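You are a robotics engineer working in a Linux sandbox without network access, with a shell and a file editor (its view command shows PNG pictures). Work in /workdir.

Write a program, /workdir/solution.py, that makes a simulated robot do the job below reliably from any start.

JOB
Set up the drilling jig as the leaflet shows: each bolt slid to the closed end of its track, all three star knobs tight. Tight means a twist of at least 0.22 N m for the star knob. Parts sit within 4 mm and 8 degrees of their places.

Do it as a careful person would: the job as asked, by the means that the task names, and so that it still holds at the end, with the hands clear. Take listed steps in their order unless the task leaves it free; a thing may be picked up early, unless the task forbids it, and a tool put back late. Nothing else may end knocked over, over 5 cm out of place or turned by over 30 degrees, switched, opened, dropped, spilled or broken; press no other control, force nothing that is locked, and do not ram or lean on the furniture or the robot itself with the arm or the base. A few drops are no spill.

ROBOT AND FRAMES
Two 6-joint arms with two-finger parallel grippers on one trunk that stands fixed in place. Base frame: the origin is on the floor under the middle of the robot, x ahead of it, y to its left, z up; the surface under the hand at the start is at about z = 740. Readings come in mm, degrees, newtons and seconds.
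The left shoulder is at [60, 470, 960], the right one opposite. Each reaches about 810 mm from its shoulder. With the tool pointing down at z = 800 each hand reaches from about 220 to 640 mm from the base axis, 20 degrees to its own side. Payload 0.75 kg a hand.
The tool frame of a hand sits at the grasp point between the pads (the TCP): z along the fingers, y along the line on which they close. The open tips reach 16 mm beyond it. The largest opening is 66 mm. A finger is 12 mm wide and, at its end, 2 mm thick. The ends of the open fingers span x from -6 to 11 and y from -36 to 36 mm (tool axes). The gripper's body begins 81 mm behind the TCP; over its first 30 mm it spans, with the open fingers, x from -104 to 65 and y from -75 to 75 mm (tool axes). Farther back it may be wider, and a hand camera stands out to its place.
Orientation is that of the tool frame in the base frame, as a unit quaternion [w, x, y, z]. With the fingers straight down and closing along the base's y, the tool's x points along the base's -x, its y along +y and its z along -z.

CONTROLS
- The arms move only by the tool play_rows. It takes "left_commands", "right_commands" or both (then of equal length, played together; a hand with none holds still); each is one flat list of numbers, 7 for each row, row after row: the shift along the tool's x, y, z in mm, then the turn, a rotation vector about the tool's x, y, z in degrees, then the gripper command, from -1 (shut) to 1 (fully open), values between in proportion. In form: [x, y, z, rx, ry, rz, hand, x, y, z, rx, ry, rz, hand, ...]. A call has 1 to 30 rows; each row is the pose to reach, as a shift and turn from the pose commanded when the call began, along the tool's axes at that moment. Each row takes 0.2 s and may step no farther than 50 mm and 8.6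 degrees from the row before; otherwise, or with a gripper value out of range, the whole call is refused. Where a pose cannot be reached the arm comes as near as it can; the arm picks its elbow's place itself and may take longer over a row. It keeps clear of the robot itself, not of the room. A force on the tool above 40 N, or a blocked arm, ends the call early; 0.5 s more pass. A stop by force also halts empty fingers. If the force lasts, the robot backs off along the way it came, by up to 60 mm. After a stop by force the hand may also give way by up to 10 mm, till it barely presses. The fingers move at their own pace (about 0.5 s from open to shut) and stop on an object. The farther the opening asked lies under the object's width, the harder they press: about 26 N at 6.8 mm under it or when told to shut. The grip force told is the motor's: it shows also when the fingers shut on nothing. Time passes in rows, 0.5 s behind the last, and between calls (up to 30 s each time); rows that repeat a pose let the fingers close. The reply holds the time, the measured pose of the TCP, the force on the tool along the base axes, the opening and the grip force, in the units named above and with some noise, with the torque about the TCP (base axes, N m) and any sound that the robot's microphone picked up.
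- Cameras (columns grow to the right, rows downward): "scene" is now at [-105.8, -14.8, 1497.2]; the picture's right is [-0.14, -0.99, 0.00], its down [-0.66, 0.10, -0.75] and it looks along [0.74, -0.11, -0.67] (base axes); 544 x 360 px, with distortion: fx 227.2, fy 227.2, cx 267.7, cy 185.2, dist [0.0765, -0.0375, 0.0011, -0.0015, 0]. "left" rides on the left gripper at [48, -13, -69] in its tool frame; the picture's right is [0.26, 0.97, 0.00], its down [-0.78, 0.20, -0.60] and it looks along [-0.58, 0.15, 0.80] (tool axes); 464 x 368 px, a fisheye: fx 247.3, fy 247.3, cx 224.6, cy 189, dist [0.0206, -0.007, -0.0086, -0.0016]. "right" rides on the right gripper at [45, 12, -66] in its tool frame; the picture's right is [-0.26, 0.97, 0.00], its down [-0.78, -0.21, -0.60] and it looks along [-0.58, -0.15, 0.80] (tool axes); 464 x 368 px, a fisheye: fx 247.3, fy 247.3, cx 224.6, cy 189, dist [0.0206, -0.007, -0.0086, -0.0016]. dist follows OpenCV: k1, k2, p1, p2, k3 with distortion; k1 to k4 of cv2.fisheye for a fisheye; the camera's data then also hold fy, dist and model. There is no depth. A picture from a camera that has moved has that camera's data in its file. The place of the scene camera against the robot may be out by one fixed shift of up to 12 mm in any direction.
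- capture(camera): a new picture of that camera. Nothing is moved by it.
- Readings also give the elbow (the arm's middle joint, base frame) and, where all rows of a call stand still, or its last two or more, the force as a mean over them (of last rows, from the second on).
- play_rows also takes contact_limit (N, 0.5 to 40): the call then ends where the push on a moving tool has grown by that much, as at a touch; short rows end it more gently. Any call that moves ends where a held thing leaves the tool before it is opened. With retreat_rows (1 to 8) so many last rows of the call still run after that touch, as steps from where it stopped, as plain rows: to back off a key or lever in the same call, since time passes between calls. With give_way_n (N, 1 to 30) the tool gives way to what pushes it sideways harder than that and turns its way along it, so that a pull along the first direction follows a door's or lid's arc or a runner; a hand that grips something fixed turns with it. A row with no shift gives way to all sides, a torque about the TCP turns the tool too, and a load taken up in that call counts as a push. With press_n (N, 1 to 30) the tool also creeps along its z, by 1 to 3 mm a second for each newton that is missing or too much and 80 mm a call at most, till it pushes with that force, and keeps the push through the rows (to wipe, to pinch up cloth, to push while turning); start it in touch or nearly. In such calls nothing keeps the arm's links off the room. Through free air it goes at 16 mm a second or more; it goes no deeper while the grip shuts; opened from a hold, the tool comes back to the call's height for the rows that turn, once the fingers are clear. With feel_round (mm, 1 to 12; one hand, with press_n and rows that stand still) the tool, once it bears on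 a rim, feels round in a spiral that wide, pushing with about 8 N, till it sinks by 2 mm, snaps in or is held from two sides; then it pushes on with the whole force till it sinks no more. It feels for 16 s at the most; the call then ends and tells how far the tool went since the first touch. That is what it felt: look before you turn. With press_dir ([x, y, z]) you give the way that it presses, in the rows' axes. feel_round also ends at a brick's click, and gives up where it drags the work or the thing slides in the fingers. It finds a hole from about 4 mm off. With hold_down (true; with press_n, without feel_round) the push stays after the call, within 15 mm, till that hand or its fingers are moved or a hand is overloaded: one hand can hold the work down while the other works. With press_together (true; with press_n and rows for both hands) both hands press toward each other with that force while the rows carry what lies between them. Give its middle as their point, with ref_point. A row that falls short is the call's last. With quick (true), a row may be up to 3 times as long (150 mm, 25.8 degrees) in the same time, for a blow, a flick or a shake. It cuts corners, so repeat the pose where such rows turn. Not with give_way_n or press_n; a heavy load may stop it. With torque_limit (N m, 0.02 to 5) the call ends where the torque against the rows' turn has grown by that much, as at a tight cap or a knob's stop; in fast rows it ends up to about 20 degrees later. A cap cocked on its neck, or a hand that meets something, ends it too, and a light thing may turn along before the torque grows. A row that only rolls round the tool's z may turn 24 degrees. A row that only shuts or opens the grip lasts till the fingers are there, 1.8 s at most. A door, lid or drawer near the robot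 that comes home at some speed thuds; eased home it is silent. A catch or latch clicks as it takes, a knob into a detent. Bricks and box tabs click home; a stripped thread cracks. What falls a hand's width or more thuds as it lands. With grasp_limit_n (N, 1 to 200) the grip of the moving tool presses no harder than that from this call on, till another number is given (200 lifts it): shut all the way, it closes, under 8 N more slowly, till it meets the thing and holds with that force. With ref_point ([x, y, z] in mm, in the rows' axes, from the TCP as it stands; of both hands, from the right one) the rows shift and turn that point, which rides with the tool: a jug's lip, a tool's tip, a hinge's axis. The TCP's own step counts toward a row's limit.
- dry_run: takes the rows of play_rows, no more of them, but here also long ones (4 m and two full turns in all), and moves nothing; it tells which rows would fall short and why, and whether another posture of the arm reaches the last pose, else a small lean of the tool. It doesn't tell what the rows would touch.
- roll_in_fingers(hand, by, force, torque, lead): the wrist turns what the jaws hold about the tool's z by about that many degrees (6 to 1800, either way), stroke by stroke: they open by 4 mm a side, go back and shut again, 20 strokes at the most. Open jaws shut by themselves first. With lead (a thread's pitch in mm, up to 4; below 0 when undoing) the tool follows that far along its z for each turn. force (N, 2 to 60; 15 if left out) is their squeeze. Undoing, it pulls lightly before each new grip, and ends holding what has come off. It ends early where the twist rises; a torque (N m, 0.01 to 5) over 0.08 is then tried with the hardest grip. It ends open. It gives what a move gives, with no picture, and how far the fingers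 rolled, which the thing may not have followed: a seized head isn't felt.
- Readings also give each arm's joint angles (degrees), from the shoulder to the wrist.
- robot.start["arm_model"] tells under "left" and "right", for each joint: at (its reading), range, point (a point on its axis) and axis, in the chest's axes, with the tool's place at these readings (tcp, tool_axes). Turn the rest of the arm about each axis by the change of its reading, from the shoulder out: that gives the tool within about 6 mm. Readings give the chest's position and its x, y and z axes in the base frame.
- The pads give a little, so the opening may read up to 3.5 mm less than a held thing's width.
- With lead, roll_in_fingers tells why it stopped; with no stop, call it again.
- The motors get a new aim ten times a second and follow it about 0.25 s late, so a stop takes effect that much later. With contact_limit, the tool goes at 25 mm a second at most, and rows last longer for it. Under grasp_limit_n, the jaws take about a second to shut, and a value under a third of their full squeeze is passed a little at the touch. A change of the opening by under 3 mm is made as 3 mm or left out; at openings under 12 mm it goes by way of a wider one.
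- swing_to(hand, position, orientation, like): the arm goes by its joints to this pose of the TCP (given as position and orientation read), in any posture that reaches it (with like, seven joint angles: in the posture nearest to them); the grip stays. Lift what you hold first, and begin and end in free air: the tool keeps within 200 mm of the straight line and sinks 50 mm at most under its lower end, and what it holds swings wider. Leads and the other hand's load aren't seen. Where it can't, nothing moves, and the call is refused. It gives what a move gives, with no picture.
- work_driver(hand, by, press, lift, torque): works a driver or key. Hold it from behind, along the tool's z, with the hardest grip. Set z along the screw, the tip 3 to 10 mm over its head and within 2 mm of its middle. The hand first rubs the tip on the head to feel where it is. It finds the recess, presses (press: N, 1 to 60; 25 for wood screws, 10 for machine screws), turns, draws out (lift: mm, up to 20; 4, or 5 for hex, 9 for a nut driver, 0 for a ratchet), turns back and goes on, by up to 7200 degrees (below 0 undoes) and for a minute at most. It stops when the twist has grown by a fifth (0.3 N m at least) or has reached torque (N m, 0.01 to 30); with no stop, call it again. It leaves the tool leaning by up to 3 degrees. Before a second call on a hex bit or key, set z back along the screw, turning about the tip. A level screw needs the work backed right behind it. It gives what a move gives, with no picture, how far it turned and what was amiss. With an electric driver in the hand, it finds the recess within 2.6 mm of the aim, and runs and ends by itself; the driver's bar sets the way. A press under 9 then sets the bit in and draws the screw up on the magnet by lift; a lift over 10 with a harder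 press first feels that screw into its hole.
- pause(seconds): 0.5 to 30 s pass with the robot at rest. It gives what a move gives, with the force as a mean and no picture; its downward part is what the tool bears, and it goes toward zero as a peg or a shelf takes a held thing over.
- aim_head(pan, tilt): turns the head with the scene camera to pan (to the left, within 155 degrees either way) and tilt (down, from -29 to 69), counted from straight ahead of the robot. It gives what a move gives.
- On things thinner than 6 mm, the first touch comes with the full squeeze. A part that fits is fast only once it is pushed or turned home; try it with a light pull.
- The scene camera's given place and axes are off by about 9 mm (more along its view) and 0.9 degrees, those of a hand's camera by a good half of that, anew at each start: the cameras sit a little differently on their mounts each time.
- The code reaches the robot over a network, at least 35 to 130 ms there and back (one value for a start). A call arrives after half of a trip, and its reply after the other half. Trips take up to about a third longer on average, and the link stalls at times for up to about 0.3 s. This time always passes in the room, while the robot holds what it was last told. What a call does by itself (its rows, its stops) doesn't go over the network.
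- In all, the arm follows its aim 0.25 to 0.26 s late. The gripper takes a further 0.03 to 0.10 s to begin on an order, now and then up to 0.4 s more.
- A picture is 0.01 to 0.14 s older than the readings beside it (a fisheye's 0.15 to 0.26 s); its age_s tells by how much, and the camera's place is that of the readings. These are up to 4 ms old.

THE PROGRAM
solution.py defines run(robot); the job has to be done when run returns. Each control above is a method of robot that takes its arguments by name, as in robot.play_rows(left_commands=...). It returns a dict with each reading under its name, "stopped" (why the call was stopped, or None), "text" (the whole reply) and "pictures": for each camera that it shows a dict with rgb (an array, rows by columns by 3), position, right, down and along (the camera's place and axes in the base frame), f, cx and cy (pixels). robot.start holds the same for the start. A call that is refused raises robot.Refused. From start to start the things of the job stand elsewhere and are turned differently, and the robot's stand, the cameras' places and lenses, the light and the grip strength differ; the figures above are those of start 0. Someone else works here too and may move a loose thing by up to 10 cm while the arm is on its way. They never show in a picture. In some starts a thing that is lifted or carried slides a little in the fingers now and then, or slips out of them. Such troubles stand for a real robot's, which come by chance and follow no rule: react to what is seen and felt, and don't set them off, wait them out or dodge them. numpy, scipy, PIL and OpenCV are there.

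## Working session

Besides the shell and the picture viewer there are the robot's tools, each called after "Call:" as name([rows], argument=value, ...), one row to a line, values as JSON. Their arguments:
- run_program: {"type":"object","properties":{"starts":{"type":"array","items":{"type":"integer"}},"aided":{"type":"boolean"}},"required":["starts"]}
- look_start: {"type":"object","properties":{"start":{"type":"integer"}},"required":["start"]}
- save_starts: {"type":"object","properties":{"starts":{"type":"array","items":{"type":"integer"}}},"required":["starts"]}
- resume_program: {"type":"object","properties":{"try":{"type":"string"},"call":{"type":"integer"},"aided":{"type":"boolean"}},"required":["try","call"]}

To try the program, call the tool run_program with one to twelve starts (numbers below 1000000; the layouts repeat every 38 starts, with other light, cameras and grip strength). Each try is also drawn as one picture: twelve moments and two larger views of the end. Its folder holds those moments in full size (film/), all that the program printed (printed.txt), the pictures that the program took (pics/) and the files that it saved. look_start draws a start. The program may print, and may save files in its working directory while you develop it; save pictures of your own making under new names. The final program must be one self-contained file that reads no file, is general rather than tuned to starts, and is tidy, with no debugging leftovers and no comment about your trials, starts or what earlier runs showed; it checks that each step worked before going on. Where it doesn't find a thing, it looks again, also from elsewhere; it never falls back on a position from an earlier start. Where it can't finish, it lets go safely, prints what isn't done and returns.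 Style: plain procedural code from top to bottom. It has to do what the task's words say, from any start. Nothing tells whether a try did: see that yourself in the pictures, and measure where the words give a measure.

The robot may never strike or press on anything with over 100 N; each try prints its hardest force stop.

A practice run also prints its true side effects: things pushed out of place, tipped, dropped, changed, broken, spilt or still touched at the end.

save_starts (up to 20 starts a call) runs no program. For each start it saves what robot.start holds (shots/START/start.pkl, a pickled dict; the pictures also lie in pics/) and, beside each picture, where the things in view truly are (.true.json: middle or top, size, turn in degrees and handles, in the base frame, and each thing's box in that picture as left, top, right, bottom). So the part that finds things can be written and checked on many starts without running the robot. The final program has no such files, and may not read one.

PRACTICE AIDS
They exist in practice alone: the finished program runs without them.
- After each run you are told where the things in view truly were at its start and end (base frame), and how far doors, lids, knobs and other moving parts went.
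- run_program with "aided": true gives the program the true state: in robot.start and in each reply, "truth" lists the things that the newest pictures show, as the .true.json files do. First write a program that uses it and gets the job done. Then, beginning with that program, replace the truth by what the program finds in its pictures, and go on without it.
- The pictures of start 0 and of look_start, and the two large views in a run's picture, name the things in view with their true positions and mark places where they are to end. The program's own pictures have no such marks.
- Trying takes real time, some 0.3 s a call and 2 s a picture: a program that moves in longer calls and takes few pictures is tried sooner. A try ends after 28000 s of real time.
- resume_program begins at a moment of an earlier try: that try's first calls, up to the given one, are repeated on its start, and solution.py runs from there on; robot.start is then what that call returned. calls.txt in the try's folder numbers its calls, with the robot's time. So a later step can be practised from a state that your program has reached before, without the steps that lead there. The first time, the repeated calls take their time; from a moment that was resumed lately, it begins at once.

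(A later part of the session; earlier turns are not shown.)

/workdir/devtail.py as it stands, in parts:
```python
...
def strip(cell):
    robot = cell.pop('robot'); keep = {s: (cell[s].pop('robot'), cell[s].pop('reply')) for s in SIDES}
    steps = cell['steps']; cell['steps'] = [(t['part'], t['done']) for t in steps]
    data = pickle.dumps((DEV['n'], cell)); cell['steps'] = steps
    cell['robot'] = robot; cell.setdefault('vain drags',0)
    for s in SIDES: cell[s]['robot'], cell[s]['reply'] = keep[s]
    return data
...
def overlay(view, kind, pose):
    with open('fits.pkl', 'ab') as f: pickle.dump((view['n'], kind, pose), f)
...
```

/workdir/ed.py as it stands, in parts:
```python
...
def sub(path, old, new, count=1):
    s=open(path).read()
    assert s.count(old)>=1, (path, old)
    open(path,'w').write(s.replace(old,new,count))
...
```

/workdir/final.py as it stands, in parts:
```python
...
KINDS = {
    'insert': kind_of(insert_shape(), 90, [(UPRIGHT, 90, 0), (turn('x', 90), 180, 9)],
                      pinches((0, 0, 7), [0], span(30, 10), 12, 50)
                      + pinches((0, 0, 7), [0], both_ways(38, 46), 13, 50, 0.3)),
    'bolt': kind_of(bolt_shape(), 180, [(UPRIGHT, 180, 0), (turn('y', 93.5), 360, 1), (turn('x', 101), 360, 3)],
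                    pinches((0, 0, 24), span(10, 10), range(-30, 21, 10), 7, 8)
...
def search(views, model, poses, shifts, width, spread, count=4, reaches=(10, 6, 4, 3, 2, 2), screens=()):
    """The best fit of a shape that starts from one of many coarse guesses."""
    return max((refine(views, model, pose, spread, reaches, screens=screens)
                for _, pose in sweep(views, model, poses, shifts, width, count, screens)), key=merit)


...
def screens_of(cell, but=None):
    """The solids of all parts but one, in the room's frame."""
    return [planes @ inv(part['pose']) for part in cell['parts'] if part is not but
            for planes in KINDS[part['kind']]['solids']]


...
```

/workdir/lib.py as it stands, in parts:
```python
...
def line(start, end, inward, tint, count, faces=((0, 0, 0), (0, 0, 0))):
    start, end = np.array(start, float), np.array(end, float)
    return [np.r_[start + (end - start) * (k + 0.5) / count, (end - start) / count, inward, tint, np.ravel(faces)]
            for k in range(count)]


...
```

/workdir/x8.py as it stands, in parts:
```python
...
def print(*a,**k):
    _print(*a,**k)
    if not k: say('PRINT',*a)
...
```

```bash
cd /workdir && sed -n 1980,2420p final.py
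```

```text
        jog(arm, gate, -UP * descend * np.clip(0.5 + (height - level) / 5, 0.5, 1.2), -0.7 * side, ahead, -yaw)


def follow_on(arm, gate):
    """Carry the bolt some way along its track once the head is in."""
    for _ in range(8):
        _, depth, height, _ = nose_at(gate, tool(arm), arm)
        side, aim, _, yaw = nose_at(gate, slack(arm), arm)
        if depth > 25 or arm['width'] > TIPPED:
            break
        jog(arm, gate, [0, np.clip(5 + depth - aim, 0, 5), -np.clip(height, -1, 1) / 2], -0.7 * side, 0, -yaw)


def see_mouth(cell, arm, step):
    return see_jig(cell, snap(arm))[step['on']] @ step['way'][-1] @ NOSE


def work_in(cell, arm, step, gate, level):
    """Feed the bolt in, with a look now and then at how far it has really got; tell whether it is in."""
    depth = 0
    for _ in range(6):
        if depth < 9.5:
            feed_in(arm, gate, 11.5 + depth / 6, level)
        else:
            follow_on(arm, gate)
        gate = see_mouth(cell, arm, step)
        _, depth, height, _ = nose_at(gate, tool(arm), arm)
        depth, level = depth - 1.3 * max(arm['width'] - 7.2, 0), min(height - 0.7, level)
        if depth > 19 or arm['width'] > TIPPED or (depth < 9.5 and height < -1.7):
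            break
    return depth > 14 and abs(height) < 5.5


def back_out(cell, arm, step):
    """Draw the bolt out of the mouth again; tell whether it came free."""
    gate = cell['base'] @ step['way'][-1] @ NOSE
    for _ in range(3):
        for _ in range(8):
            depth = nose_at(gate, tool(arm), arm)[1]
            side, aim, _, yaw = nose_at(gate, slack(arm), arm)
            if depth < -4:
                break
            jog(arm, gate, [0, -np.clip(6 + aim - depth, 0, 6), 0], -0.7 * side, 0, -yaw)
        gate = see_mouth(cell, arm, step)
        if nose_at(gate, tool(arm), arm)[1] < -1:
            set_fingers(arm, 0)
            return holding(arm)
    return False


def enter_track(cell, arm, step):
    """Slip a bolt's head into the open end of its track."""
    twin = inv(step['way'][0]) @ best_way(cell, arm, step)[0]
    arm.update(grip=twin @ arm['grip'], hold=twin @ arm['hold'])
    for level in (0.3, -0.3, 0.8, 0, -0.6, 0.5):
        stand_up(cell, arm, step)
        gate, carry = cell['base'] @ step['way'][-1] @ NOSE, turn('x', -1.5) @ inv(NOSE) @ arm['grip']
        point = spot(inv(carry))
        go(cell, arm, gate @ shift(0, -4, 19) @ carry)
        poise(arm, gate @ shift(0, -4, 8) @ carry, point)
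        gate = see_mouth(cell, arm, step)
        for back in (2.5, 6):
            trim(arm, gate @ shift(y=-back) @ carry, point)
            lower(arm, gate @ carry, point, level + 3)
            if nose_at(gate, tool(arm), arm)[2] < level + 4.5:
                break
            ease(arm, pressing(arm, point) * UP)
        trim(arm, gate @ shift(y=0.5) @ carry, point, 1)
        try:
            inside = work_in(cell, arm, step, gate, level)
        except Trouble:
            inside = False
        if inside or not back_out(cell, arm, step):
            step['part'] = arm['load']
            let_go(arm, 24, 'fitted')
            return
    raise Trouble(f"{step['name']} does not enter its track")


def find_in_track(cell, arm, step):
    """See how far a bolt in its track is from the closed end, looking from elsewhere too if it does not show at once."""
    seat, bolt, view = step['seat'], step['part'], snap(arm)
    guess, track = spot(inv(cell['base'] @ seat) @ bolt['pose'])[1], np.arange(2, 8 - step['length'], -3)
    for next_look, least in ((guess, 0.22), (track[-1], 0.28), (track.mean(), 0.28), (None, 0.25)):
        jig = see_jig(cell, view)[step['on']]
        screens = screens_of(cell, bolt) + [planes @ inv(cell['base']) for planes in BASE['solids']]
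        for places, needed in ((track[np.abs(track - guess) < 10], least), (track, 0.38)):
            fit = max((refine([view], KINDS['bolt'], jig @ seat @ shift(y=y), [0.7, 2, 0.7, 2.5, 1, 1], (5, 3, 2, 2), screens=screens)
                       for y in places), key=lambda fit: fit['across'][1])
            if fit['across'][1] > needed:
                y = spot(inv(jig @ seat) @ fit['pose'])[1]
                bolt['pose'] = cell['base'] @ seat @ shift(y=y)
                return -y
        if next_look is not None:
            view = look_at(cell, spot(cell['base'] @ seat, 0, next_look, 20), 170, arm, spot(view['eye']))[1]
    give_up_on(cell, step, {'match': 0}, 'is not in its track')


def push_home(cell, step):
    """Push a bolt along its track, low on its shank and with the inside of one finger, so that it cannot bind."""
    seat, bolt = step['seat'], step['part']
    left = norm(spot(bolt['pose']) - spot(cell['base'] @ seat))
    land = terrain(height_map(cell, others(cell, bolt)))
    costs = np.array([pushing_costs(cell[side], step, cell['base'], left + 8, land) for side in SIDES])
    costs += [[0.5 * (norm(spot(tool(cell[side])) - spot(bolt['pose'])) > 150)] for side in SIDES]
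    a, k = np.unravel_index(costs.argmin(), costs.shape)
    if not np.isfinite(costs[a, k]):
        raise Trouble(f"{step['name']} cannot be reached")
    arm = cell[list(SIDES)[a]]

    def at(to_go, height=0):
        return jig @ seat @ shift(0, -to_go, height) @ PUSHES[k]

    for attempt in range(5):
        jig, arm['opening'] = cell['base'], PUSH_OPENING
        go(cell, arm, at(left + 10, 38), rest=2)
        left = find_in_track(cell, arm, step)
        if left < 1.2 + 0.35 * attempt:
            return
        jig, arm['opening'] = cell['base'], PUSH_OPENING
        if norm(spot(tool(arm)) - spot(at(left + 10, 38))) > 15:
            go(cell, arm, at(left + 10, 38), rest=2)
            jig = see_jig(cell, snap(arm))[step['on']]
        poise(arm, at(left + 9, 0.5), (0, 0, 16))
        for to_go in np.linspace(left, 4, 2 + int(left / 45)):
            glide(arm, at(to_go), step=7, rest=1)
        jig = see_jig(cell, snap(arm))[step['on']]
        for to_go in (0, -2, -3):
            trim(arm, at(to_go), (0, 0, 16), 1)
        glide(arm, at(8, 2), step=8)
        bolt['pose'], left = cell['base'] @ seat, 0
    raise Trouble(f"{step['name']} does not reach the end of its track")


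# ---------------------------------------------------------------- the knobs

ROLL_LIMIT, TWIST, KNOB_OPENING = 166.0, 0.33, 56.0
KNOB_HOLD = shift(z=KNOB_HEIGHT + 1) @ DOWN


def start_knob(cell, arm, step):
    """Set a knob on its bolt and, pressing lightly, turn it as far as the wrist goes, so that the thread takes."""
    goal, point = thread_on(cell, arm, step)
    ease(arm, -np.clip(offset(aimed(arm), goal, point)[2] - 4.5, 0, 4) * UP)
    roll(arm, ROLL_LIMIT)
    step['part'] = arm['load']
    step['part'].update(pose=tool(arm) @ inv(arm['grip']), state='fitted')
    arm['load'] = None
    set_fingers(arm, KNOB_OPENING)
    face_jig(cell, arm)
    fit, _, height = see_knob(cell, snap(arm), step, 10)
    if fit['on bolt'] and height < 2:
        give_up_on(cell, step, fit, 'has missed its bolt')


def see_knob(cell, view, step, reach):
    """Look for a knob on its bolt, within some reach of the track's end; return the fit, the seat and the height over it."""
    jig = see_jig(cell, view)
    seat = jig[step['on']] @ step['seat']
    guesses = [seat @ shift(z=z) @ turn('z', yaw) for z in (0, 3.5, 7) for yaw in range(0, 60, 6)]
    shifts = np.outer(np.arange(0, -reach, -2), seat[:3, :3] @ step['toward'])
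    fit = see_fitted(cell, view, step['part'], guesses, shifts, belief(seat, (0, 0, 30), [2, 2, 3, 1.5, 1.5, 8]))
    off = gap(seat, fit['pose'])
    fit['on bolt'] = fit['match'] > 0.3 and abs(np.cross(off[:3], step['toward'])[2]) < 6 and off[2] < 11
    if fit['on bolt']:
        step['part']['pose'] = fit['pose']
    return fit, jig[step['track']] @ step['seat'], off[2]


def face_jig(cell, arm):
    """Turn the hand so that its camera looks toward the middle of the jig."""
    turns = np.arange(-ROLL_LIMIT, ROLL_LIMIT, 10)
    tools = inv(cell['base']) @ tool(arm) @ np.array([turn('z', angle - arm['q'][5]) for angle in turns])
    roll(arm, turns[(turns / 1000 - tools[:, :2, 0] @ unit(tools[0, :2, 3])).argmin()])


def return_to_knob(cell, step):
    """See whether a knob sits on its bolt, and bring an open hand over it."""
    eye = None
    for second_look in (False, True):
        view = look_at(cell, spot(cell['base'] @ step['seat'], z=25), 170, None, eye)[1]
        fit, eye = see_knob(cell, view, step, 40)[0], spot(view['eye'])
        if fit['on bolt']:
            break
        if second_look:
            give_up_on(cell, step, fit, 'is not on its bolt')
    holds = flat(*spot(fit['pose'])[:2], 0, spot(step['seat'])[2] + TABLE) @ KINDS['knob']['twins'] @ KNOB_HOLD
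    arm = min((cell[side] for side in SIDES), key=lambda arm: strain(arm, holds).min())
    if not np.isfinite(strain(arm, holds).min()):
        raise Trouble(f"{step['name']} cannot be reached")
    arm['opening'] = KNOB_OPENING
    go(cell, arm, shift(z=25) @ holds[strain(arm, holds).argmin()], rest=2)
    return arm


def grip_knob(cell, arm, step, seat, pull, way):
    """Wind the wrist back against a way of turning and grip the knob, drawing it some way toward the closed end.

    Return the twist that the wrist shows when it turns freely.
    """
    pose = step['part']['pose']
    axis = spot(pose, z=30) + pull * cell['base'][:3, :3] @ step['toward']
    holds = flat(*axis[:2], heading(pose), seat[2, 3] + 1) @ KINDS['knob']['twins'] @ KNOB_HOLD
    angles = joints_for(arm, holds)[:, 5]
    first = np.where(np.abs(angles) < ROLL_LIMIT, -way * angles, -999).argmax()
    idle = abs(roll(arm, angles[first]))
    for limit in (4, 7, 8):
        if norm(offset(tool(arm), holds[first], (0, 0, 8)) * [1, 1, 1, 2, 2, 0]) > limit:
            glide(arm, holds[first], step=6, rest=1)
    trim(arm, holds[first], (0, 0, 8), 2)
    set_fingers(arm, 0)
    if arm['width'] < 30:
        raise Trouble(f"{step['name']} is not between the fingers")
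    return idle


def hand_over_knob(cell, step):
    """The open hand that stands over a knob; one is brought there if need be."""
    hold = spot(step['part']['pose'] @ KNOB_HOLD)
    near = [cell[side] for side in SIDES if norm(spot(tool(cell[side])) - hold) < 15]
    return near[0] if near else return_to_knob(cell, step)


def watch_knob(cell, arm, step):
    """Look at the knob under the hand; return its seat, its height over that, and its distance from the closed end."""
    knob = step['part']
    face_jig(cell, arm)
    fit, seat, height = see_knob(cell, snap(arm), step, 7 + norm((spot(knob['pose']) - spot(cell['base'] @ step['seat']))[:2]))
    if not fit['on bolt']:
        raise Trouble(f"{step['name']} is not seen under the hand")
    return seat, height, (spot(seat) - spot(knob['pose'])) @ cell['base'][:3, :3] @ step['toward']


def undo(cell, step, strokes, angle):
    """Turn a knob back by some strokes."""
    arm = hand_over_knob(cell, step)
    for _ in range(strokes):
        grip_knob(cell, arm, step, watch_knob(cell, arm, step)[0], 0, -1)
        roll(arm, max(arm['q'][5] - angle, -ROLL_LIMIT))
        set_fingers(arm, KNOB_OPENING)
    return arm


def screw_down(cell, step):
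    """Turn a knob stroke by stroke until it is tight, drawing its bolt toward the closed end all the while.

    Return the hand, and how far the knob is from that end.
    """
    arm, tight, idle = hand_over_knob(cell, step), False, []
    for _ in range(14):
        seat, height, to_go = watch_knob(cell, arm, step)
        if tight and height < 3:
            return arm, to_go
        if cell['base'][0, 3] < cell['edge'] + 45:
            raise Trouble('the base has come too near the edge')
        idle.append(grip_knob(cell, arm, step, seat, np.clip(to_go + 0.7, 0.7, 3.5 if step['on'] == 'stop' else 1.5), 1))
        twist = roll(arm, ROLL_LIMIT - 25, 21 if height > 2 else 13, torque_limit=0.18) - np.median(idle)
        for k in range(9 * bool(arm['reply']['stopped'])):
            twist = roll(arm, min(arm['aim'][5] + 4, ROLL_LIMIT + 4), rest=2) - np.median(idle)
            if twist > TWIST + 0.05 or (k > 2 and twist < 0.1):
                break
        tight = twist > TWIST
        set_fingers(arm, KNOB_OPENING)
    raise Trouble(f"{step['name']} does not get tight")


def tighten(cell, step):
    """Get a knob tight. Where it has clamped its part short of the closed end, undo it and put that right."""
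    for attempt in range(4):
        arm, to_go = screw_down(cell, step)
        if step['on'] == 'stop' and to_go > 2.2 + 0.8 * attempt:
            undo(cell, step, 1, 150)
            continue
        let_go(arm, KNOB_OPENING)
        if step['on'] == 'stop' or step['clamps'] is None or inspect(cell, step['clamps']) < 2.4 + 0.6 * attempt:
            return
        let_go(undo(cell, step, 4, 270), KNOB_OPENING)
        check_seat(cell, step['clamps'])
    raise Trouble(f"{step['name']} does not hold at the closed end")


# ---------------------------------------------------------------- the leaflet's steps

def new_step(name, kind, on, routines, seat, way, toward, camera, **more):
    """A step has a name, a kind of part, what bears that part, a routine that places it and one that finishes and checks it.

    In the base's frame it has the part's seat, the poses through which the hand takes the part, the direction
    toward the closed end of the track concerned, and the side of the hand from which its camera sees the jig best.
    """
    return dict(more, name=name, kind=kind, on=on, place=routines[0], finish=routines[1], seat=seat, way=np.array(way),
                toward=np.r_[toward, 0.0], camera=np.array(camera), part=None, done=False)


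def laying_step(kind, on, seat, toward, camera, rim, leads, lean, play, spread):
    """The part meets a rim or the bolts' tips with its leading points, at some height over its seat.

    It is let down with a lean to one side, can then slide by some play, and lies true within some spread.
    """
    return new_step('the ' + kind, kind, on, (lay_in, check_seat), seat, [shift(z=rim + 15) @ seat, seat], toward, camera,
                    rim=rim, leads=leads, lean=np.r_[lean, 0.0], play=play, spread=spread)


def bolt_step(name, on, seat, length, stand, camera):
    way = [flat(*stand, heading(seat), BASE_TOP), seat @ shift(y=-length - 10), seat @ shift(y=-length)]
    return new_step(name, 'bolt', on, (enter_track, push_home), seat, way, seat[:2, 1], camera, length=length)


def knob_step(name, on, track, seat, toward, clamps):
    """The knob stands on one thing, its bolt is in the track of another, and it may be the first to clamp a laid part."""
    return new_step(name, 'knob', on, (start_knob, tighten), seat, [shift(z=29) @ seat, seat], toward, (0.6 * np.sign(seat[0, 3]), 0),
                    rim=14, leads=np.zeros((1, 3)), lean=np.r_[toward, 0.0], track=track, clamps=clamps)


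def steps_of_leaflet():
    """The steps in their order. The first knob is the one whose twist swings the fence against the other track's end."""
    insert = laying_step('insert', 'base', shift(*POCKET, BASE_TOP - POCKET_DEPTH), (0, 0), (0, -0.3),
                         10, box(-25, 25, -25, 25, 0, 0), (0, 0), 1, [3] * 6)
    fence = laying_step('fence', 'base', SEATS['fence'], (0, 1), (0, 0),
                        32, lattice([-TRACK_X, TRACK_X], [FENCE_HOLE], [0]), (0, 1), 30, [0.8, 4, 0.4, 0.2, 0.2, 2])
    stop = laying_step('stop', 'fence', SEATS['stop'], (-1, 0), (-0.4, 0),
                       32, np.zeros((1, 3)), (-1, -1), 80, [4, 1.5, 1.5, 1.5, 1.5, 4])
    return [insert,
            bolt_step('the first bolt', 'base', shift(-TRACK_X, BOLT_Y, BASE_TOP - TRACK_DEPTH), BOLT_Y + 111, (-128, -72), (-1, 0)),
            bolt_step('the second bolt', 'base', shift(TRACK_X, BOLT_Y, BASE_TOP - TRACK_DEPTH), BOLT_Y + 111, (128, -72), (1, 0)),
            fence,
            knob_step('the first knob', 'fence', 'base', shift(TRACK_X, BOLT_Y, BASE_TOP + FLANGE_TOP), (0, 1), fence),
            knob_step('the second knob', 'fence', 'base', shift(-TRACK_X, BOLT_Y, BASE_TOP + FLANGE_TOP), (0, 1), None),
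            bolt_step('the third bolt', 'fence', SEATS['stop'] @ shift(z=-TRACK_DEPTH) @ turn('z', 90), 161 - THIRD_BOLT_X, (129, -35), (0, 1)),
            stop,
            knob_step('the third knob', 'stop', 'fence', SEATS['stop'] @ shift(z=STOP_PLATE), (-1, 0), stop)]


# ---------------------------------------------------------------- the job

def get_bearings(cell):
    """Learn how the cameras and arms are off, and where the large things lie."""
    for side in SIDES:
        park(cell[side])
        set_fingers(cell[side], FULL_WIDTH)
        for _ in range(4):
            if find_mount(cell[side]):
                break
            roll(cell[side], cell[side]['q'][5] + 30)
        cell[side]['errors'] = np.zeros(9)
    cell['robot'].aim_head(pan=0, tilt=52)
    before = in_scene(look_over(cell), BASE, (490, 40, TABLE), range(0, 360, 6))['pose']
    cell.update({'base': before, 'rough base': np.r_[before[:2, 3], heading(before)], 'sightings': []})
    for side in SIDES:
        calibrate(cell, cell[side], 4)
        park(cell[side])
    scene = look_over(cell)
    after = in_scene(scene, BASE, spot(before), heading(before) + span(6, 3))['pose']
    if norm(gap(before, after)[[0, 1, 5]]) > 8:
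        raise Trouble('the base has been moved')
    find_large_things(cell, dict(scene, eye=shift(*spot(cell['base']) - spot(after)) @ scene['eye']))


def free_hands(cell):
    """Put back what a hand still holds, and draw the hands up."""
    for arm in (cell[side] for side in SIDES):
        if arm['load'] and not holding(arm):
            arm['load']['pose'] = tool(arm) @ inv(arm['grip'])
            lose(cell, arm['load'])
            arm['load'] = None
        if arm['load']:
            set_down(cell, arm, safe_place(cell, arm))
        elif tool(arm)[2, 3] < TABLE + 130:
            let_go(arm, min(arm['width'] + 12, FULL_WIDTH))


def regain_bearings(cell):
    """Find the base again after a trouble."""
    try:
        see_jig(cell, look_at(cell, spot(cell['base'], z=BASE_TOP), 230)[1])
    except Trouble:
        make_room(cell, None)
        move_base(cell, in_scene(look_over(cell), BASE, spot(cell['base']), heading(cell['base']) + span(60, 6))['pose'])
        see_jig(cell, look_at(cell, spot(cell['base'], z=BASE_TOP), 200)[1])


def doubt_bolts(cell, steps):
    """Have the bolts checked once more that a trouble may have shifted, unless something lies over them."""
    if any(missing(cell, kind) for kind in ('fence', 'stop')):
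        return
    covers = widen(height_map(cell, [part for part in others(cell) if part['state'] == 'loose'], False), 8)
    for step in [step for step in steps if step['part']][::-1]:
        if step['kind'] != 'bolt' or height_at(covers, centre(step['part'])) > centre(step['part'])[2]:
            break
        step['done'] = False


def do_step(cell, step):
    for part in others(cell):
        if step['part'] is None and step['kind'] == part['kind'] == 'bolt' and tilt(part['pose']) < 15:
            x, y, z = spot(inv(cell['base'] @ step['seat']), *centre(part))
            if abs(x) < 4 and -step['length'] < y < 5 and 12 < z < 26:
                step['part'], part['state'] = part, 'fitted'
    if step['part'] is None:
        if step.get('clamps'):
            check_seat(cell, step['clamps'])
        step['place'](cell, fetch(cell, step), step)
    step['finish'](cell, step)
    step['done'] = True


def work(cell, steps):
    """Do the steps that remain, beginning with a look at how things stand."""
    if 'edge' in cell:
        free_hands(cell)
        regain_bearings(cell)
    else:
        get_bearings(cell)
    take_stock(cell)
    doubt_bolts(cell, steps)
    for k, step in enumerate(steps):
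        if not step['done']:
            arrange_base(cell, steps[k:])
            do_step(cell, step)


def run(robot):
    cell = {'robot': robot, 'parts': [], 'fixtures': {}, 'last seen': [], 'false leads': [], 'vain searches': 0, 'vain drags': 0}
    cell.update({side: new_arm(robot, side) for side in SIDES})
    steps, setbacks = steps_of_leaflet(), (Trouble, robot.Refused, ValueError)
    for _ in range(20):
        try:
            work(cell, steps)
            break
        except setbacks as trouble:
            print('Trouble:', trouble)
    for _ in range(3):
        try:
            free_hands(cell)
            make_room(cell, None)
            break
        except setbacks as trouble:
            print('Trouble:', trouble)
    undone = [step['name'] for step in steps if not step['done']]
    print('Not done: ' + ', '.join(undone) if undone else 'The jig is set up.')
```

```bash
cd /workdir && cat build.py && cat > unused.py <<'EOF'
import ast,sys,collections
src=open('final.py').read(); tree=ast.parse(src)
names=collections.Counter(n.id for n in ast.walk(tree) if isinstance(n,ast.Name) and isinstance(n.ctx,ast.Load))
for n in tree.body:
    if isinstance(n,ast.FunctionDef) and names[n.name]==0 and n.name!='run': print('unused function',n.name)
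    if isinstance(n,ast.Assign):
        for t in ast.walk(n):
            if isinstance(t,ast.Name) and isinstance(t.ctx,ast.Store) and names[t.id]==0: print('unused global',t.id)
for f in ast.walk(tree):
    if isinstance(f,ast.FunctionDef):
        st={n.id for n in ast.walk(f) if isinstance(n,ast.Name) and isinstance(n.ctx,ast.Store)}|{a.arg for a in f.args.args}
        ld={n.id for n in ast.walk(f) if isinstance(n,ast.Name) and isinstance(n.ctx,ast.Load)}
        for x in st-ld-{'_'}: print('unused local',f.name,x)
import builtins
defined={n.id for n in ast.walk(tree) if isinstance(n,ast.Name) and isinstance(n.ctx,ast.Store)}|{n.name for n in ast.walk(tree) if isinstance(n,(ast.FunctionDef,ast.ClassDef))}|{a.arg for n in ast.walk(tree) if isinstance(n,ast.arguments) for a in n.args+[x for x in (n.vararg,n.kwarg) if x]}|{a.asname or a.name for n in ast.walk(tree) if isinstance(n,(ast.Import,ast.ImportFrom)) for a in n.names}|{n.name for n in ast.walk(tree) if isinstance(n,ast.ExceptHandler)}
print('undefined',[x for x in names if x not in defined and not hasattr(builtins,x)])
print('longest lines',sorted((len(l) for l in src.splitlines()),reverse=True)[:10])
EOF
python unused.py; grep -n "truth\|say(\|overlay\|open(" final.py; grep -n "def see_fitted" -A8 src/*.py
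```

```text
import sys,glob,re
s=''.join(open(f).read() for f in sorted(glob.glob('/workdir/src/[a-z]_*.py')))
open('/workdir/lib.py','w').write(s)
def tidy(s):
    return ''.join(l for l in s.splitlines(True) if not re.match(r"\s*(say\(|overlay\(|log = \[\]|log\.append|if .*: say\()",l))
open('/workdir/final.py','w').write(tidy(s))
if len(sys.argv)>1:
    if sys.argv[1]!='final': s+=''.join(open(f).read()+'\n' for f in ['/workdir/devtail.py']+sys.argv[1:])
    else: s=tidy(s)
    open('/workdir/solution.py','w').write(s); compile(s,'solution.py','exec')
unused local sweep score
undefined []
longest lines [144, 139, 136, 135, 134, 134, 134, 134, 133, 133]
src/j_fitting.py:107:def see_fitted(cell, view, part, guesses, shifts, spread):
src/j_fitting.py-108-    """Find a fitted part among some guessed poses and shifts."""
src/j_fitting.py-109-    fit = search([view], KINDS[part['kind']], guesses, shifts, 1.2, spread, 4, (8, 6, 4, 3, 2, 2), screens_of(cell, part))
src/j_fitting.py-110-    overlay(view, part['kind'], fit['pose'])
src/j_fitting.py-111-    return fit
src/j_fitting.py-112-
src/j_fitting.py-113-
src/j_fitting.py-114-def give_up_on(cell, step, fit, reason):
src/j_fitting.py-115-    """Take a part that is not in its place for a loose or a lost one, so that the step is begun anew."""
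```

```bash
cd /workdir && python - <<'EOF'
from ed import sub
sub('src/j_fitting.py',"""    fit = search([view], KINDS[part['kind']], guesses, shifts, 1.2, spread, 4, (8, 6, 4, 3, 2, 2), screens_of(cell, part))
    overlay(view, part['kind'], fit['pose'])
    return fit
""","""    return search([view], KINDS[part['kind']], guesses, shifts, 1.2, spread, 4, (8, 6, 4, 3, 2, 2), screens_of(cell, part))
""")
EOF
python build.py final && python unused.py && cmp final.py solution.py && cp -r src src_045 && cp solution.py sol_045.py
```

```text
unused local sweep score
undefined []
longest lines [144, 139, 136, 135, 134, 134, 134, 134, 133, 133]
```

Call:
run_program(starts=[1000,1001,1002,1003,1004,1005,1006,1007,1008,1009,1010,1011], aided=false)

```text
start 1000: the program ran to its end; ended at 1492 s after 908 calls; force stops 0; side effects: none; picture: runs/045_start1000/film.png
truly, at the start (base frame, mm): jig base middle [476.0, -71.0, 753.0], turned -27.0 degrees; backing insert middle [490.0, -435.0, 754.0], turned -136.0 degrees; jig fence middle [492.0, -321.0, 765.0], turned 178.0 degrees; fence stop middle [612.0, -440.0, 760.0], turned 49.0 degrees; track bolt middle [369.0, 223.0, 745.0], turned -179.0 degrees; track bolt middle [501.0, 166.0, 769.0], turned -25.0 degrees; track bolt middle [620.0, 292.0, 760.0], turned -149.0 degrees; star knob middle [448.0, 354.0, 758.0], turned 172.0 degrees; star knob middle [515.0, 224.0, 767.0], turned -158.0 degrees; star knob middle [590.0, 248.0, 767.0], turned 90.0 degrees; fence board middle [491.0, -371.0, 761.0], turned -92.0 degrees; knob board middle [515.0, 210.0, 744.0], turned -90.0 degrees
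truly, at the end (base frame, mm): jig base middle [403.0, -79.0, 753.0], turned -68.0 degrees; backing insert middle [371.0, -113.0, 760.0], turned -158.0 degrees; jig fence middle [446.0, -60.0, 782.0], turned -69.0 degrees; fence stop middle [402.0, -36.0, 792.0], turned -70.0 degrees; track bolt middle [408.0, -33.0, 811.0], turned -165.0 degrees; star knob middle [408.0, -33.0, 834.0], turned 11.0 degrees; star knob middle [428.0, 40.0, 802.0], turned 131.0 degrees; star knob middle [503.0, -146.0, 802.0], turned 139.0 degrees; fence board middle [491.0, -371.0, 761.0], turned -92.0 degrees; knob board middle [515.0, 210.0, 744.0], turned -90.0 degrees
The jig is set up.

start 1001: the program ran to its end; ended at 1575 s after 932 calls; force stops 0; side effects: none; picture: runs/045_start1001/film.png
truly, at the start (base frame, mm): jig base middle [527.0, 29.0, 753.0], turned 89.0 degrees; backing insert middle [409.0, -343.0, 754.0], turned -40.0 degrees; jig fence middle [500.0, -219.0, 765.0], turned -180.0 degrees; fence stop middle [402.0, -437.0, 751.0], turned 145.0 degrees; track bolt middle [421.0, 284.0, 769.0], turned 101.0 degrees; track bolt middle [500.0, 295.0, 769.0], turned -143.0 degrees; track bolt middle [590.0, 273.0, 769.0], turned -90.0 degrees; star knob middle [347.0, 342.0, 758.0], turned 60.0 degrees; star knob middle [471.0, 348.0, 767.0], turned 44.0 degrees; star knob middle [602.0, 374.0, 767.0], turned -87.0 degrees; knob board middle [515.0, 310.0, 744.0], turned -90.0 degrees; fence board middle [500.0, -270.0, 761.0], turned -90.0 degrees
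truly, at the end (base frame, mm): jig base middle [363.0, -19.0, 753.0], turned 84.0 degrees; backing insert middle [406.0, -3.0, 761.0], turned 84.0 degrees; jig fence middle [315.0, -14.0, 781.0], turned 84.0 degrees; fence stop middle [343.0, -57.0, 792.0], turned 83.0 degrees; track bolt middle [336.0, -56.0, 810.0], turned 166.0 degrees; star knob middle [335.0, -57.0, 834.0], turned 75.0 degrees; star knob middle [304.0, 87.0, 802.0], turned -13.0 degrees; star knob middle [285.0, -112.0, 801.0], turned -69.0 degrees; fence board middle [499.0, -277.0, 761.0], turned -88.0 degrees; knob board middle [515.0, 310.0, 744.0], turned -90.0 degrees
Trouble: the right arm was stopped (stopped in row 6 (right hand): the held thing left the tool; the commanded pose is now the measured one)
Trouble: the stop has slid in the fingers
Trouble: the knob is not where it was
The jig is set up.

start 1002: the program ran to its end; ended at 1241 s after 747 calls; force stops 1, the hardest at 40 N; side effects: none; picture: runs/045_start1002/film.png
truly, at the start (base frame, mm): jig base middle [465.0, 12.0, 753.0], turned 89.0 degrees; backing insert middle [488.0, -478.0, 745.0], turned 150.0 degrees; jig fence middle [523.0, -280.0, 765.0], turned -173.0 degrees; fence stop middle [511.0, -382.0, 760.0], turned -110.0 degrees; track bolt middle [373.0, 225.0, 745.0], turned 173.0 degrees; track bolt middle [515.0, 223.0, 769.0], turned -90.0 degrees; track bolt middle [590.0, 223.0, 769.0], turned -90.0 degrees; star knob middle [391.0, 344.0, 758.0], turned -19.0 degrees; star knob middle [515.0, 298.0, 767.0], turned 90.0 degrees; star knob middle [598.0, 295.0, 767.0], turned -94.0 degrees; knob board middle [515.0, 260.0, 744.0], turned -90.0 degrees
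truly, at the end (base frame, mm): jig base middle [346.0, -26.0, 752.0], turned 85.0 degrees; backing insert middle [390.0, -10.0, 760.0], turned -5.0 degrees; jig fence middle [298.0, -21.0, 780.0], turned 84.0 degrees; fence stop middle [327.0, -63.0, 791.0], turned 85.0 degrees; star knob middle [288.0, 80.0, 800.0], turned -124.0 degrees; star knob middle [269.0, -119.0, 800.0], turned 106.0 degrees; star knob middle [319.0, -63.0, 833.0], turned -66.0 degrees; fence board middle [500.0, -320.0, 761.0], turned -90.0 degrees; knob board middle [515.0, 260.0, 744.0], turned -90.0 degrees
Trouble: the left arm was stopped (stopped in row 7 (left hand): the arm was blocked; the commanded pose is now the measured one)
Trouble: the right arm was stopped (stopped in row 4 (right hand): the force on the tool passed its limit at 40 N (the readings are from after the stop); the commanded pose is now the measured one)
The jig is set up.

start 1003: the program ran to its end; ended at 1172 s after 741 calls; force stops 0; side effects: none; picture: runs/045_start1003/film.png
truly, at the start (base frame, mm): jig base middle [442.0, 193.0, 753.0], turned 172.0 degrees; backing insert middle [321.0, -210.0, 754.0], turned -68.0 degrees; jig fence middle [450.0, -119.0, 765.0], turned 180.0 degrees; fence stop middle [476.0, -313.0, 751.0], turned -68.0 degrees; track bolt middle [385.0, 340.0, 769.0], turned -142.0 degrees; track bolt middle [465.0, 397.0, 769.0], turned 67.0 degrees; track bolt middle [544.0, 371.0, 769.0], turned -88.0 degrees; star knob middle [345.0, 452.0, 758.0], turned 21.0 degrees; star knob middle [408.0, 424.0, 767.0], turned -94.0 degrees; star knob middle [570.0, 465.0, 767.0], turned 70.0 degrees; knob board middle [467.0, 406.0, 744.0], turned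 -88.0 degrees; fence board middle [450.0, -170.0, 761.0], turned -90.0 degrees
truly, at the end (base frame, mm): jig base middle [398.0, 122.0, 753.0], turned -139.0 degrees; backing insert middle [356.0, 141.0, 760.0], turned -139.0 degrees; jig fence middle [429.0, 85.0, 782.0], turned -140.0 degrees; fence stop middle [439.0, 135.0, 792.0], turned -140.0 degrees; star knob middle [443.0, 130.0, 834.0], turned -150.0 degrees; star knob middle [518.0, 136.0, 802.0], turned 123.0 degrees; star knob middle [367.0, 5.0, 802.0], turned 120.0 degrees; knob board middle [467.0, 406.0, 744.0], turned -88.0 degrees; fence board middle [450.0, -170.0, 761.0], turned -90.0 degrees
The jig is set up.

start 1004: the program ran to its end; ended at 1149 s after 710 calls; force stops 0; side effects: none; picture: runs/045_start1004/film.png
truly, at the start (base frame, mm): jig base middle [514.0, 26.0, 753.0], turned -54.0 degrees; backing insert middle [407.0, -425.0, 745.0], turned 135.0 degrees; jig fence middle [529.0, -229.0, 765.0], turned 6.0 degrees; fence stop middle [519.0, -405.0, 751.0], turned -32.0 degrees; track bolt middle [409.0, 307.0, 769.0], turned 70.0 degrees; track bolt middle [515.0, 273.0, 769.0], turned -90.0 degrees; track bolt middle [600.0, 296.0, 769.0], turned -107.0 degrees; star knob middle [418.0, 394.0, 758.0], turned -98.0 degrees; star knob middle [486.0, 329.0, 767.0], turned -54.0 degrees; star knob middle [590.0, 348.0, 767.0], turned 90.0 degrees; knob board middle [515.0, 310.0, 744.0], turned -90.0 degrees; fence board middle [500.0, -270.0, 761.0], turned -90.0 degrees
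truly, at the end (base frame, mm): jig base middle [387.0, 18.0, 753.0], turned -80.0 degrees; backing insert middle [349.0, -9.0, 760.0], turned 10.0 degrees; jig fence middle [434.0, 26.0, 782.0], turned -81.0 degrees; fence stop middle [396.0, 60.0, 792.0], turned -81.0 degrees; star knob middle [403.0, 61.0, 834.0], turned -114.0 degrees; star knob middle [437.0, 128.0, 802.0], turned -116.0 degrees; star knob middle [470.0, -69.0, 802.0], turned 121.0 degrees; knob board middle [515.0, 310.0, 744.0], turned -90.0 degrees; fence board middle [500.0, -270.0, 761.0], turned -90.0 degrees
The jig is set up.

start 1005: the program ran to its end; ended at 1378 s after 843 calls; force stops 0; side effects: none; picture: runs/045_start1005/film.png
truly, at the start (base frame, mm): jig base middle [476.0, 51.0, 753.0], turned -177.0 degrees; backing insert middle [437.0, -402.0, 750.0], turned -40.0 degrees; jig fence middle [474.0, -182.0, 765.0], turned 163.0 degrees; fence stop middle [441.0, -296.0, 760.0], turned 90.0 degrees; track bolt middle [440.0, 273.0, 769.0], turned -90.0 degrees; track bolt middle [515.0, 273.0, 769.0], turned -90.0 degrees; track bolt middle [590.0, 273.0, 769.0], turned -90.0 degrees; star knob middle [440.0, 348.0, 767.0], turned 90.0 degrees; star knob middle [515.0, 348.0, 767.0], turned 90.0 degrees; star knob middle [600.0, 379.0, 767.0], turned -158.0 degrees; knob board middle [515.0, 310.0, 744.0], turned -90.0 degrees; fence board middle [500.0, -270.0, 761.0], turned -90.0 degrees
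truly, at the end (base frame, mm): jig base middle [397.0, 57.0, 753.0], turned -116.0 degrees; backing insert middle [351.0, 57.0, 760.0], turned -116.0 degrees; jig fence middle [441.0, 36.0, 782.0], turned -117.0 degrees; fence stop middle [430.0, 86.0, 792.0], turned -118.0 degrees; star knob middle [503.0, 116.0, 802.0], turned -34.0 degrees; star knob middle [414.0, -63.0, 802.0], turned 81.0 degrees; star knob middle [436.0, 83.0, 834.0], turned -39.0 degrees; knob board middle [515.0, 310.0, 744.0], turned -90.0 degrees; fence board middle [500.0, -270.0, 761.0], turned -90.0 degrees
Trouble: the right arm was stopped (stopped in row 5 (right hand): the held thing left the tool; the commanded pose is now the measured one)
The jig is set up.

start 1006: the program ran to its end; ended at 1200 s after 745 calls; force stops 0; side effects: none; picture: runs/045_start1006/film.png
truly, at the start (base frame, mm): jig base middle [484.0, 54.0, 753.0], turned 34.0 degrees; backing insert middle [524.0, -369.0, 754.0], turned 56.0 degrees; jig fence middle [512.0, -221.0, 765.0], turned 178.0 degrees; fence stop middle [645.0, -396.0, 755.0], turned -139.0 degrees; track bolt middle [440.0, 273.0, 769.0], turned -90.0 degrees; track bolt middle [515.0, 273.0, 769.0], turned -90.0 degrees; track bolt middle [566.0, 283.0, 769.0], turned -16.0 degrees; star knob middle [440.0, 348.0, 767.0], turned 90.0 degrees; star knob middle [507.0, 326.0, 767.0], turned 180.0 degrees; star knob middle [600.0, 365.0, 767.0], turned -172.0 degrees; knob board middle [515.0, 310.0, 744.0], turned -90.0 degrees; fence board middle [510.0, -271.0, 761.0], turned -92.0 degrees
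truly, at the end (base frame, mm): jig base middle [377.0, 25.0, 753.0], turned 85.0 degrees; backing insert middle [421.0, 42.0, 761.0], turned 175.0 degrees; jig fence middle [328.0, 29.0, 781.0], turned 84.0 degrees; fence stop middle [356.0, -14.0, 792.0], turned 84.0 degrees; star knob middle [349.0, -14.0, 834.0], turned 106.0 degrees; star knob middle [299.0, -68.0, 801.0], turned 110.0 degrees; star knob middle [317.0, 131.0, 802.0], turned 45.0 degrees; knob board middle [515.0, 310.0, 744.0], turned -90.0 degrees; fence board middle [510.0, -270.0, 761.0], turned -92.0 degrees
The jig is set up.

start 1007: the program ran to its end; ended at 1558 s after 1005 calls; force stops 0; side effects: none; picture: runs/045_start1007/film.png
truly, at the start (base frame, mm): jig base middle [510.0, 10.0, 753.0], turned 99.0 degrees; backing insert middle [624.0, -309.0, 754.0], turned -103.0 degrees; jig fence middle [500.0, -219.0, 765.0], turned 180.0 degrees; fence stop middle [573.0, -405.0, 751.0], turned 60.0 degrees; track bolt middle [372.0, 372.0, 745.0], turned -26.0 degrees; track bolt middle [515.0, 273.0, 769.0], turned -90.0 degrees; track bolt middle [590.0, 273.0, 769.0], turned -90.0 degrees; star knob middle [440.0, 348.0, 767.0], turned 90.0 degrees; star knob middle [502.0, 359.0, 767.0], turned 110.0 degrees; star knob middle [618.0, 379.0, 767.0], turned -104.0 degrees; knob board middle [515.0, 310.0, 744.0], turned -90.0 degrees; fence board middle [500.0, -270.0, 761.0], turned -90.0 degrees
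truly, at the end (base frame, mm): jig base middle [384.0, 78.0, 753.0], turned 80.0 degrees; backing insert middle [429.0, 90.0, 761.0], turned -100.0 degrees; jig fence middle [337.0, 86.0, 781.0], turned 79.0 degrees; fence stop middle [360.0, 41.0, 792.0], turned 79.0 degrees; star knob middle [299.0, -8.0, 801.0], turned 110.0 degrees; star knob middle [353.0, 42.0, 834.0], turned 101.0 degrees; star knob middle [335.0, 188.0, 803.0], turned 46.0 degrees; knob board middle [515.0, 310.0, 744.0], turned -90.0 degrees; fence board middle [500.0, -270.0, 761.0], turned -90.0 degrees
Trouble: no insert can be brought to its place
Trouble: the knob is not where it was
The jig is set up.

start 1008: the program ran to its end; ended at 1511 s after 700 calls; force stops 1, the hardest at 40 N; side effects: none; picture: runs/045_start1008/film.png
truly, at the start (base frame, mm): jig base middle [528.0, 46.0, 753.0], turned 5.0 degrees; backing insert middle [451.0, -363.0, 745.0], turned -73.0 degrees; jig fence middle [500.0, -169.0, 765.0], turned -180.0 degrees; fence stop middle [561.0, -366.0, 751.0], turned -133.0 degrees; track bolt middle [391.0, 366.0, 760.0], turned -131.0 degrees; track bolt middle [502.0, 333.0, 769.0], turned 54.0 degrees; track bolt middle [590.0, 322.0, 769.0], turned -90.0 degrees; star knob middle [430.0, 499.0, 758.0], turned 75.0 degrees; star knob middle [454.0, 298.0, 767.0], turned -7.0 degrees; star knob middle [642.0, 500.0, 758.0], turned 91.0 degrees; knob board middle [515.0, 360.0, 744.0], turned -90.0 degrees
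truly, at the end (base frame, mm): jig base middle [412.0, 115.0, 753.0], turned 76.0 degrees; backing insert middle [457.0, 124.0, 760.0], turned -103.0 degrees; jig fence middle [608.0, -189.0, 765.0], turned 167.0 degrees; fence stop middle [562.0, -373.0, 751.0], turned -131.0 degrees; track bolt middle [391.0, 366.0, 760.0], turned -131.0 degrees; track bolt middle [369.0, 228.0, 778.0], turned -104.0 degrees; track bolt middle [322.0, 34.0, 778.0], turned -104.0 degrees; star knob middle [430.0, 499.0, 758.0], turned 75.0 degrees; star knob middle [454.0, 298.0, 767.0], turned -7.0 degrees; star knob middle [642.0, 500.0, 758.0], turned 91.0 degrees; knob board middle [515.0, 360.0, 744.0], turned -90.0 degrees; fence board middle [598.0, -239.0, 761.0], turned -103.0 degrees
Trouble: the left arm was stopped (stopped in row 4 (left hand): the force on the tool passed its limit at 40 N (the readings are from after the stop); the commanded pose is now the measured one)
Trouble: the fence is not where it was
Trouble: the fence lies too near the base
Trouble: no fence can be brought to its place
Trouble: no fence can be brought to its place
Trouble: no fence can be brought to its place
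Trouble: no fence can be brought to its place
Trouble: no fence can be brought to its place
Trouble: no fence can be brought to its place
Trouble: no fence can be brought to its place
Trouble: no fence can be brought to its place
Trouble: no fence can be brought to its place
Trouble: no fence can be brought to its place
Trouble: no fence can be brought to its place
Trouble: no fence can be brought to its place
Trouble: no fence can be brought to its place
Trouble: no fence can be brought to its place
Trouble: no fence can be brought to its place
Trouble: no fence can be brought to its place
Trouble: no fence can be brought to its place
Not done: the fence, the first knob, the second knob, the third bolt, the stop, the third knob

start 1009: the program ran to its end; ended at 1372 s after 859 calls; force stops 0; side effects: none; picture: runs/045_start1009/film.png
truly, at the start (base frame, mm): jig base middle [508.0, -3.0, 753.0], turned 4.0 degrees; backing insert middle [474.0, -413.0, 745.0], turned -120.0 degrees; jig fence middle [479.0, -242.0, 765.0], turned 24.0 degrees; fence stop middle [601.0, -375.0, 756.0], turned -16.0 degrees; track bolt middle [440.0, 273.0, 769.0], turned -90.0 degrees; track bolt middle [484.0, 266.0, 769.0], turned 133.0 degrees; track bolt middle [590.0, 273.0, 769.0], turned -90.0 degrees; star knob middle [440.0, 371.0, 767.0], turned -63.0 degrees; star knob middle [515.0, 348.0, 767.0], turned 90.0 degrees; star knob middle [588.0, 376.0, 767.0], turned -148.0 degrees; fence board middle [500.0, -270.0, 761.0], turned -90.0 degrees; knob board middle [515.0, 310.0, 744.0], turned -90.0 degrees
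truly, at the end (base frame, mm): jig base middle [392.0, 80.0, 753.0], turned 81.0 degrees; backing insert middle [436.0, 93.0, 760.0], turned -9.0 degrees; jig fence middle [345.0, 88.0, 782.0], turned 81.0 degrees; fence stop middle [370.0, 43.0, 792.0], turned 81.0 degrees; star knob middle [308.0, -8.0, 802.0], turned -68.0 degrees; star knob middle [341.0, 190.0, 802.0], turned -20.0 degrees; star knob middle [363.0, 44.0, 834.0], turned -17.0 degrees; knob board middle [515.0, 310.0, 744.0], turned -90.0 degrees; fence board middle [500.0, -270.0, 761.0], turned -90.0 degrees
Trouble: the stop has slid in the fingers
The jig is set up.

start 1010: the program ran to its end; ended at 1397 s after 915 calls; force stops 0; side effects: none; picture: runs/045_start1010/film.png
truly, at the start (base frame, mm): jig base middle [456.0, 63.0, 753.0], turned -167.0 degrees; backing insert middle [351.0, -260.0, 754.0], turned -129.0 degrees; jig fence middle [450.0, -169.0, 765.0], turned 180.0 degrees; fence stop middle [364.0, -360.0, 751.0], turned 10.0 degrees; track bolt middle [390.0, 322.0, 769.0], turned -90.0 degrees; track bolt middle [443.0, 313.0, 769.0], turned -69.0 degrees; track bolt middle [540.0, 322.0, 769.0], turned -90.0 degrees; star knob middle [363.0, 407.0, 767.0], turned -77.0 degrees; star knob middle [465.0, 398.0, 767.0], turned 90.0 degrees; star knob middle [526.0, 493.0, 758.0], turned -74.0 degrees; knob board middle [465.0, 360.0, 744.0], turned -90.0 degrees; fence board middle [450.0, -220.0, 761.0], turned -90.0 degrees
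truly, at the end (base frame, mm): jig base middle [405.0, 102.0, 753.0], turned -119.0 degrees; backing insert middle [359.0, 104.0, 760.0], turned 151.0 degrees; jig fence middle [448.0, 79.0, 782.0], turned -119.0 degrees; fence stop middle [439.0, 130.0, 792.0], turned -119.0 degrees; star knob middle [513.0, 157.0, 802.0], turned 26.0 degrees; star knob middle [417.0, -19.0, 802.0], turned 74.0 degrees; star knob middle [445.0, 126.0, 834.0], turned -144.0 degrees; knob board middle [465.0, 360.0, 744.0], turned -90.0 degrees; fence board middle [450.0, -220.0, 761.0], turned -90.0 degrees
The jig is set up.

start 1011: the program ran to its end; ended at 2551 s after 1775 calls; force stops 1, the hardest at 40 N; side effects: none; picture: runs/045_start1011/film.png
truly, at the start (base frame, mm): jig base middle [522.0, -35.0, 753.0], turned -175.0 degrees; backing insert middle [422.0, -405.0, 754.0], turned 51.0 degrees; jig fence middle [550.0, -269.0, 765.0], turned 180.0 degrees; fence stop middle [508.0, -450.0, 758.0], turned 29.0 degrees; track bolt middle [490.0, 223.0, 769.0], turned -90.0 degrees; track bolt middle [565.0, 223.0, 769.0], turned -90.0 degrees; track bolt middle [640.0, 223.0, 769.0], turned -90.0 degrees; star knob middle [488.0, 278.0, 767.0], turned 57.0 degrees; star knob middle [565.0, 298.0, 767.0], turned 90.0 degrees; star knob middle [640.0, 298.0, 767.0], turned 90.0 degrees; knob board middle [565.0, 260.0, 744.0], turned -90.0 degrees; fence board middle [550.0, -320.0, 761.0], turned -90.0 degrees
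truly, at the end (base frame, mm): jig base middle [429.0, -23.0, 753.0], turned 92.0 degrees; backing insert middle [470.0, -2.0, 760.0], turned -178.0 degrees; jig fence middle [381.0, -24.0, 782.0], turned 91.0 degrees; fence stop middle [415.0, -63.0, 792.0], turned 93.0 degrees; track bolt middle [408.0, -63.0, 811.0], turned 175.0 degrees; star knob middle [358.0, 74.0, 802.0], turned 11.0 degrees; star knob middle [364.0, -126.0, 802.0], turned 113.0 degrees; star knob middle [408.0, -63.0, 834.0], turned 112.0 degrees; fence board middle [550.0, -320.0, 761.0], turned -90.0 degrees; knob board middle [565.0, 260.0, 744.0], turned -90.0 degrees
Trouble: the fence has slid in the fingers
Trouble: the fence does not go on
Trouble: the right arm was stopped (stopped in row 1 (right hand): the force on the tool passed its limit at 40 N (the readings are from after the stop); the commanded pose is now the measured one)
Trouble: the fence has slid in the fingers
Trouble: the fence does not go on
The jig is set up.
```

```bash
cd /workdir && cat > chk.py <<'EOF'
import sys,re,glob,os,numpy as np
def parse(line):
    return [(m[0].strip(),np.array(eval(m[1])),float(m[2])) for m in re.findall(r'([a-z ]+) middle (\[[^\]]*\]), turned (-?[\d.]+)',line)]
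def check(line):
    P=parse(line.split(':',1)[1]); b=[p for p in P if p[0]=='jig base'][0]
    out=[]
    for n,p,a in P:
        if 'board' in n or n=='jig base': continue
        t=np.radians(b[2]); d=p-b[1]
        out.append((n.split()[-1],round(d[0]*np.cos(t)+d[1]*np.sin(t)),round(-d[0]*np.sin(t)+d[1]*np.cos(t)),int(p[2]-740),int((a-b[2]+180)%360-180)))
    return out
if __name__=='__main__':
    for l in sys.stdin:
        if 'at the end' in l: print(check(l))
EOF
ls runs/045_start1000; cat runs/045_start1000/printed.txt; tail -3 runs/045_start1000/calls.txt
```

```text
calls.txt
film
film.png
pics
printed.txt
solution.py
The jig is set up.
906 1484.0 s capture
907 1486.4 s play_rows
908 1492.2 s play_rows
```

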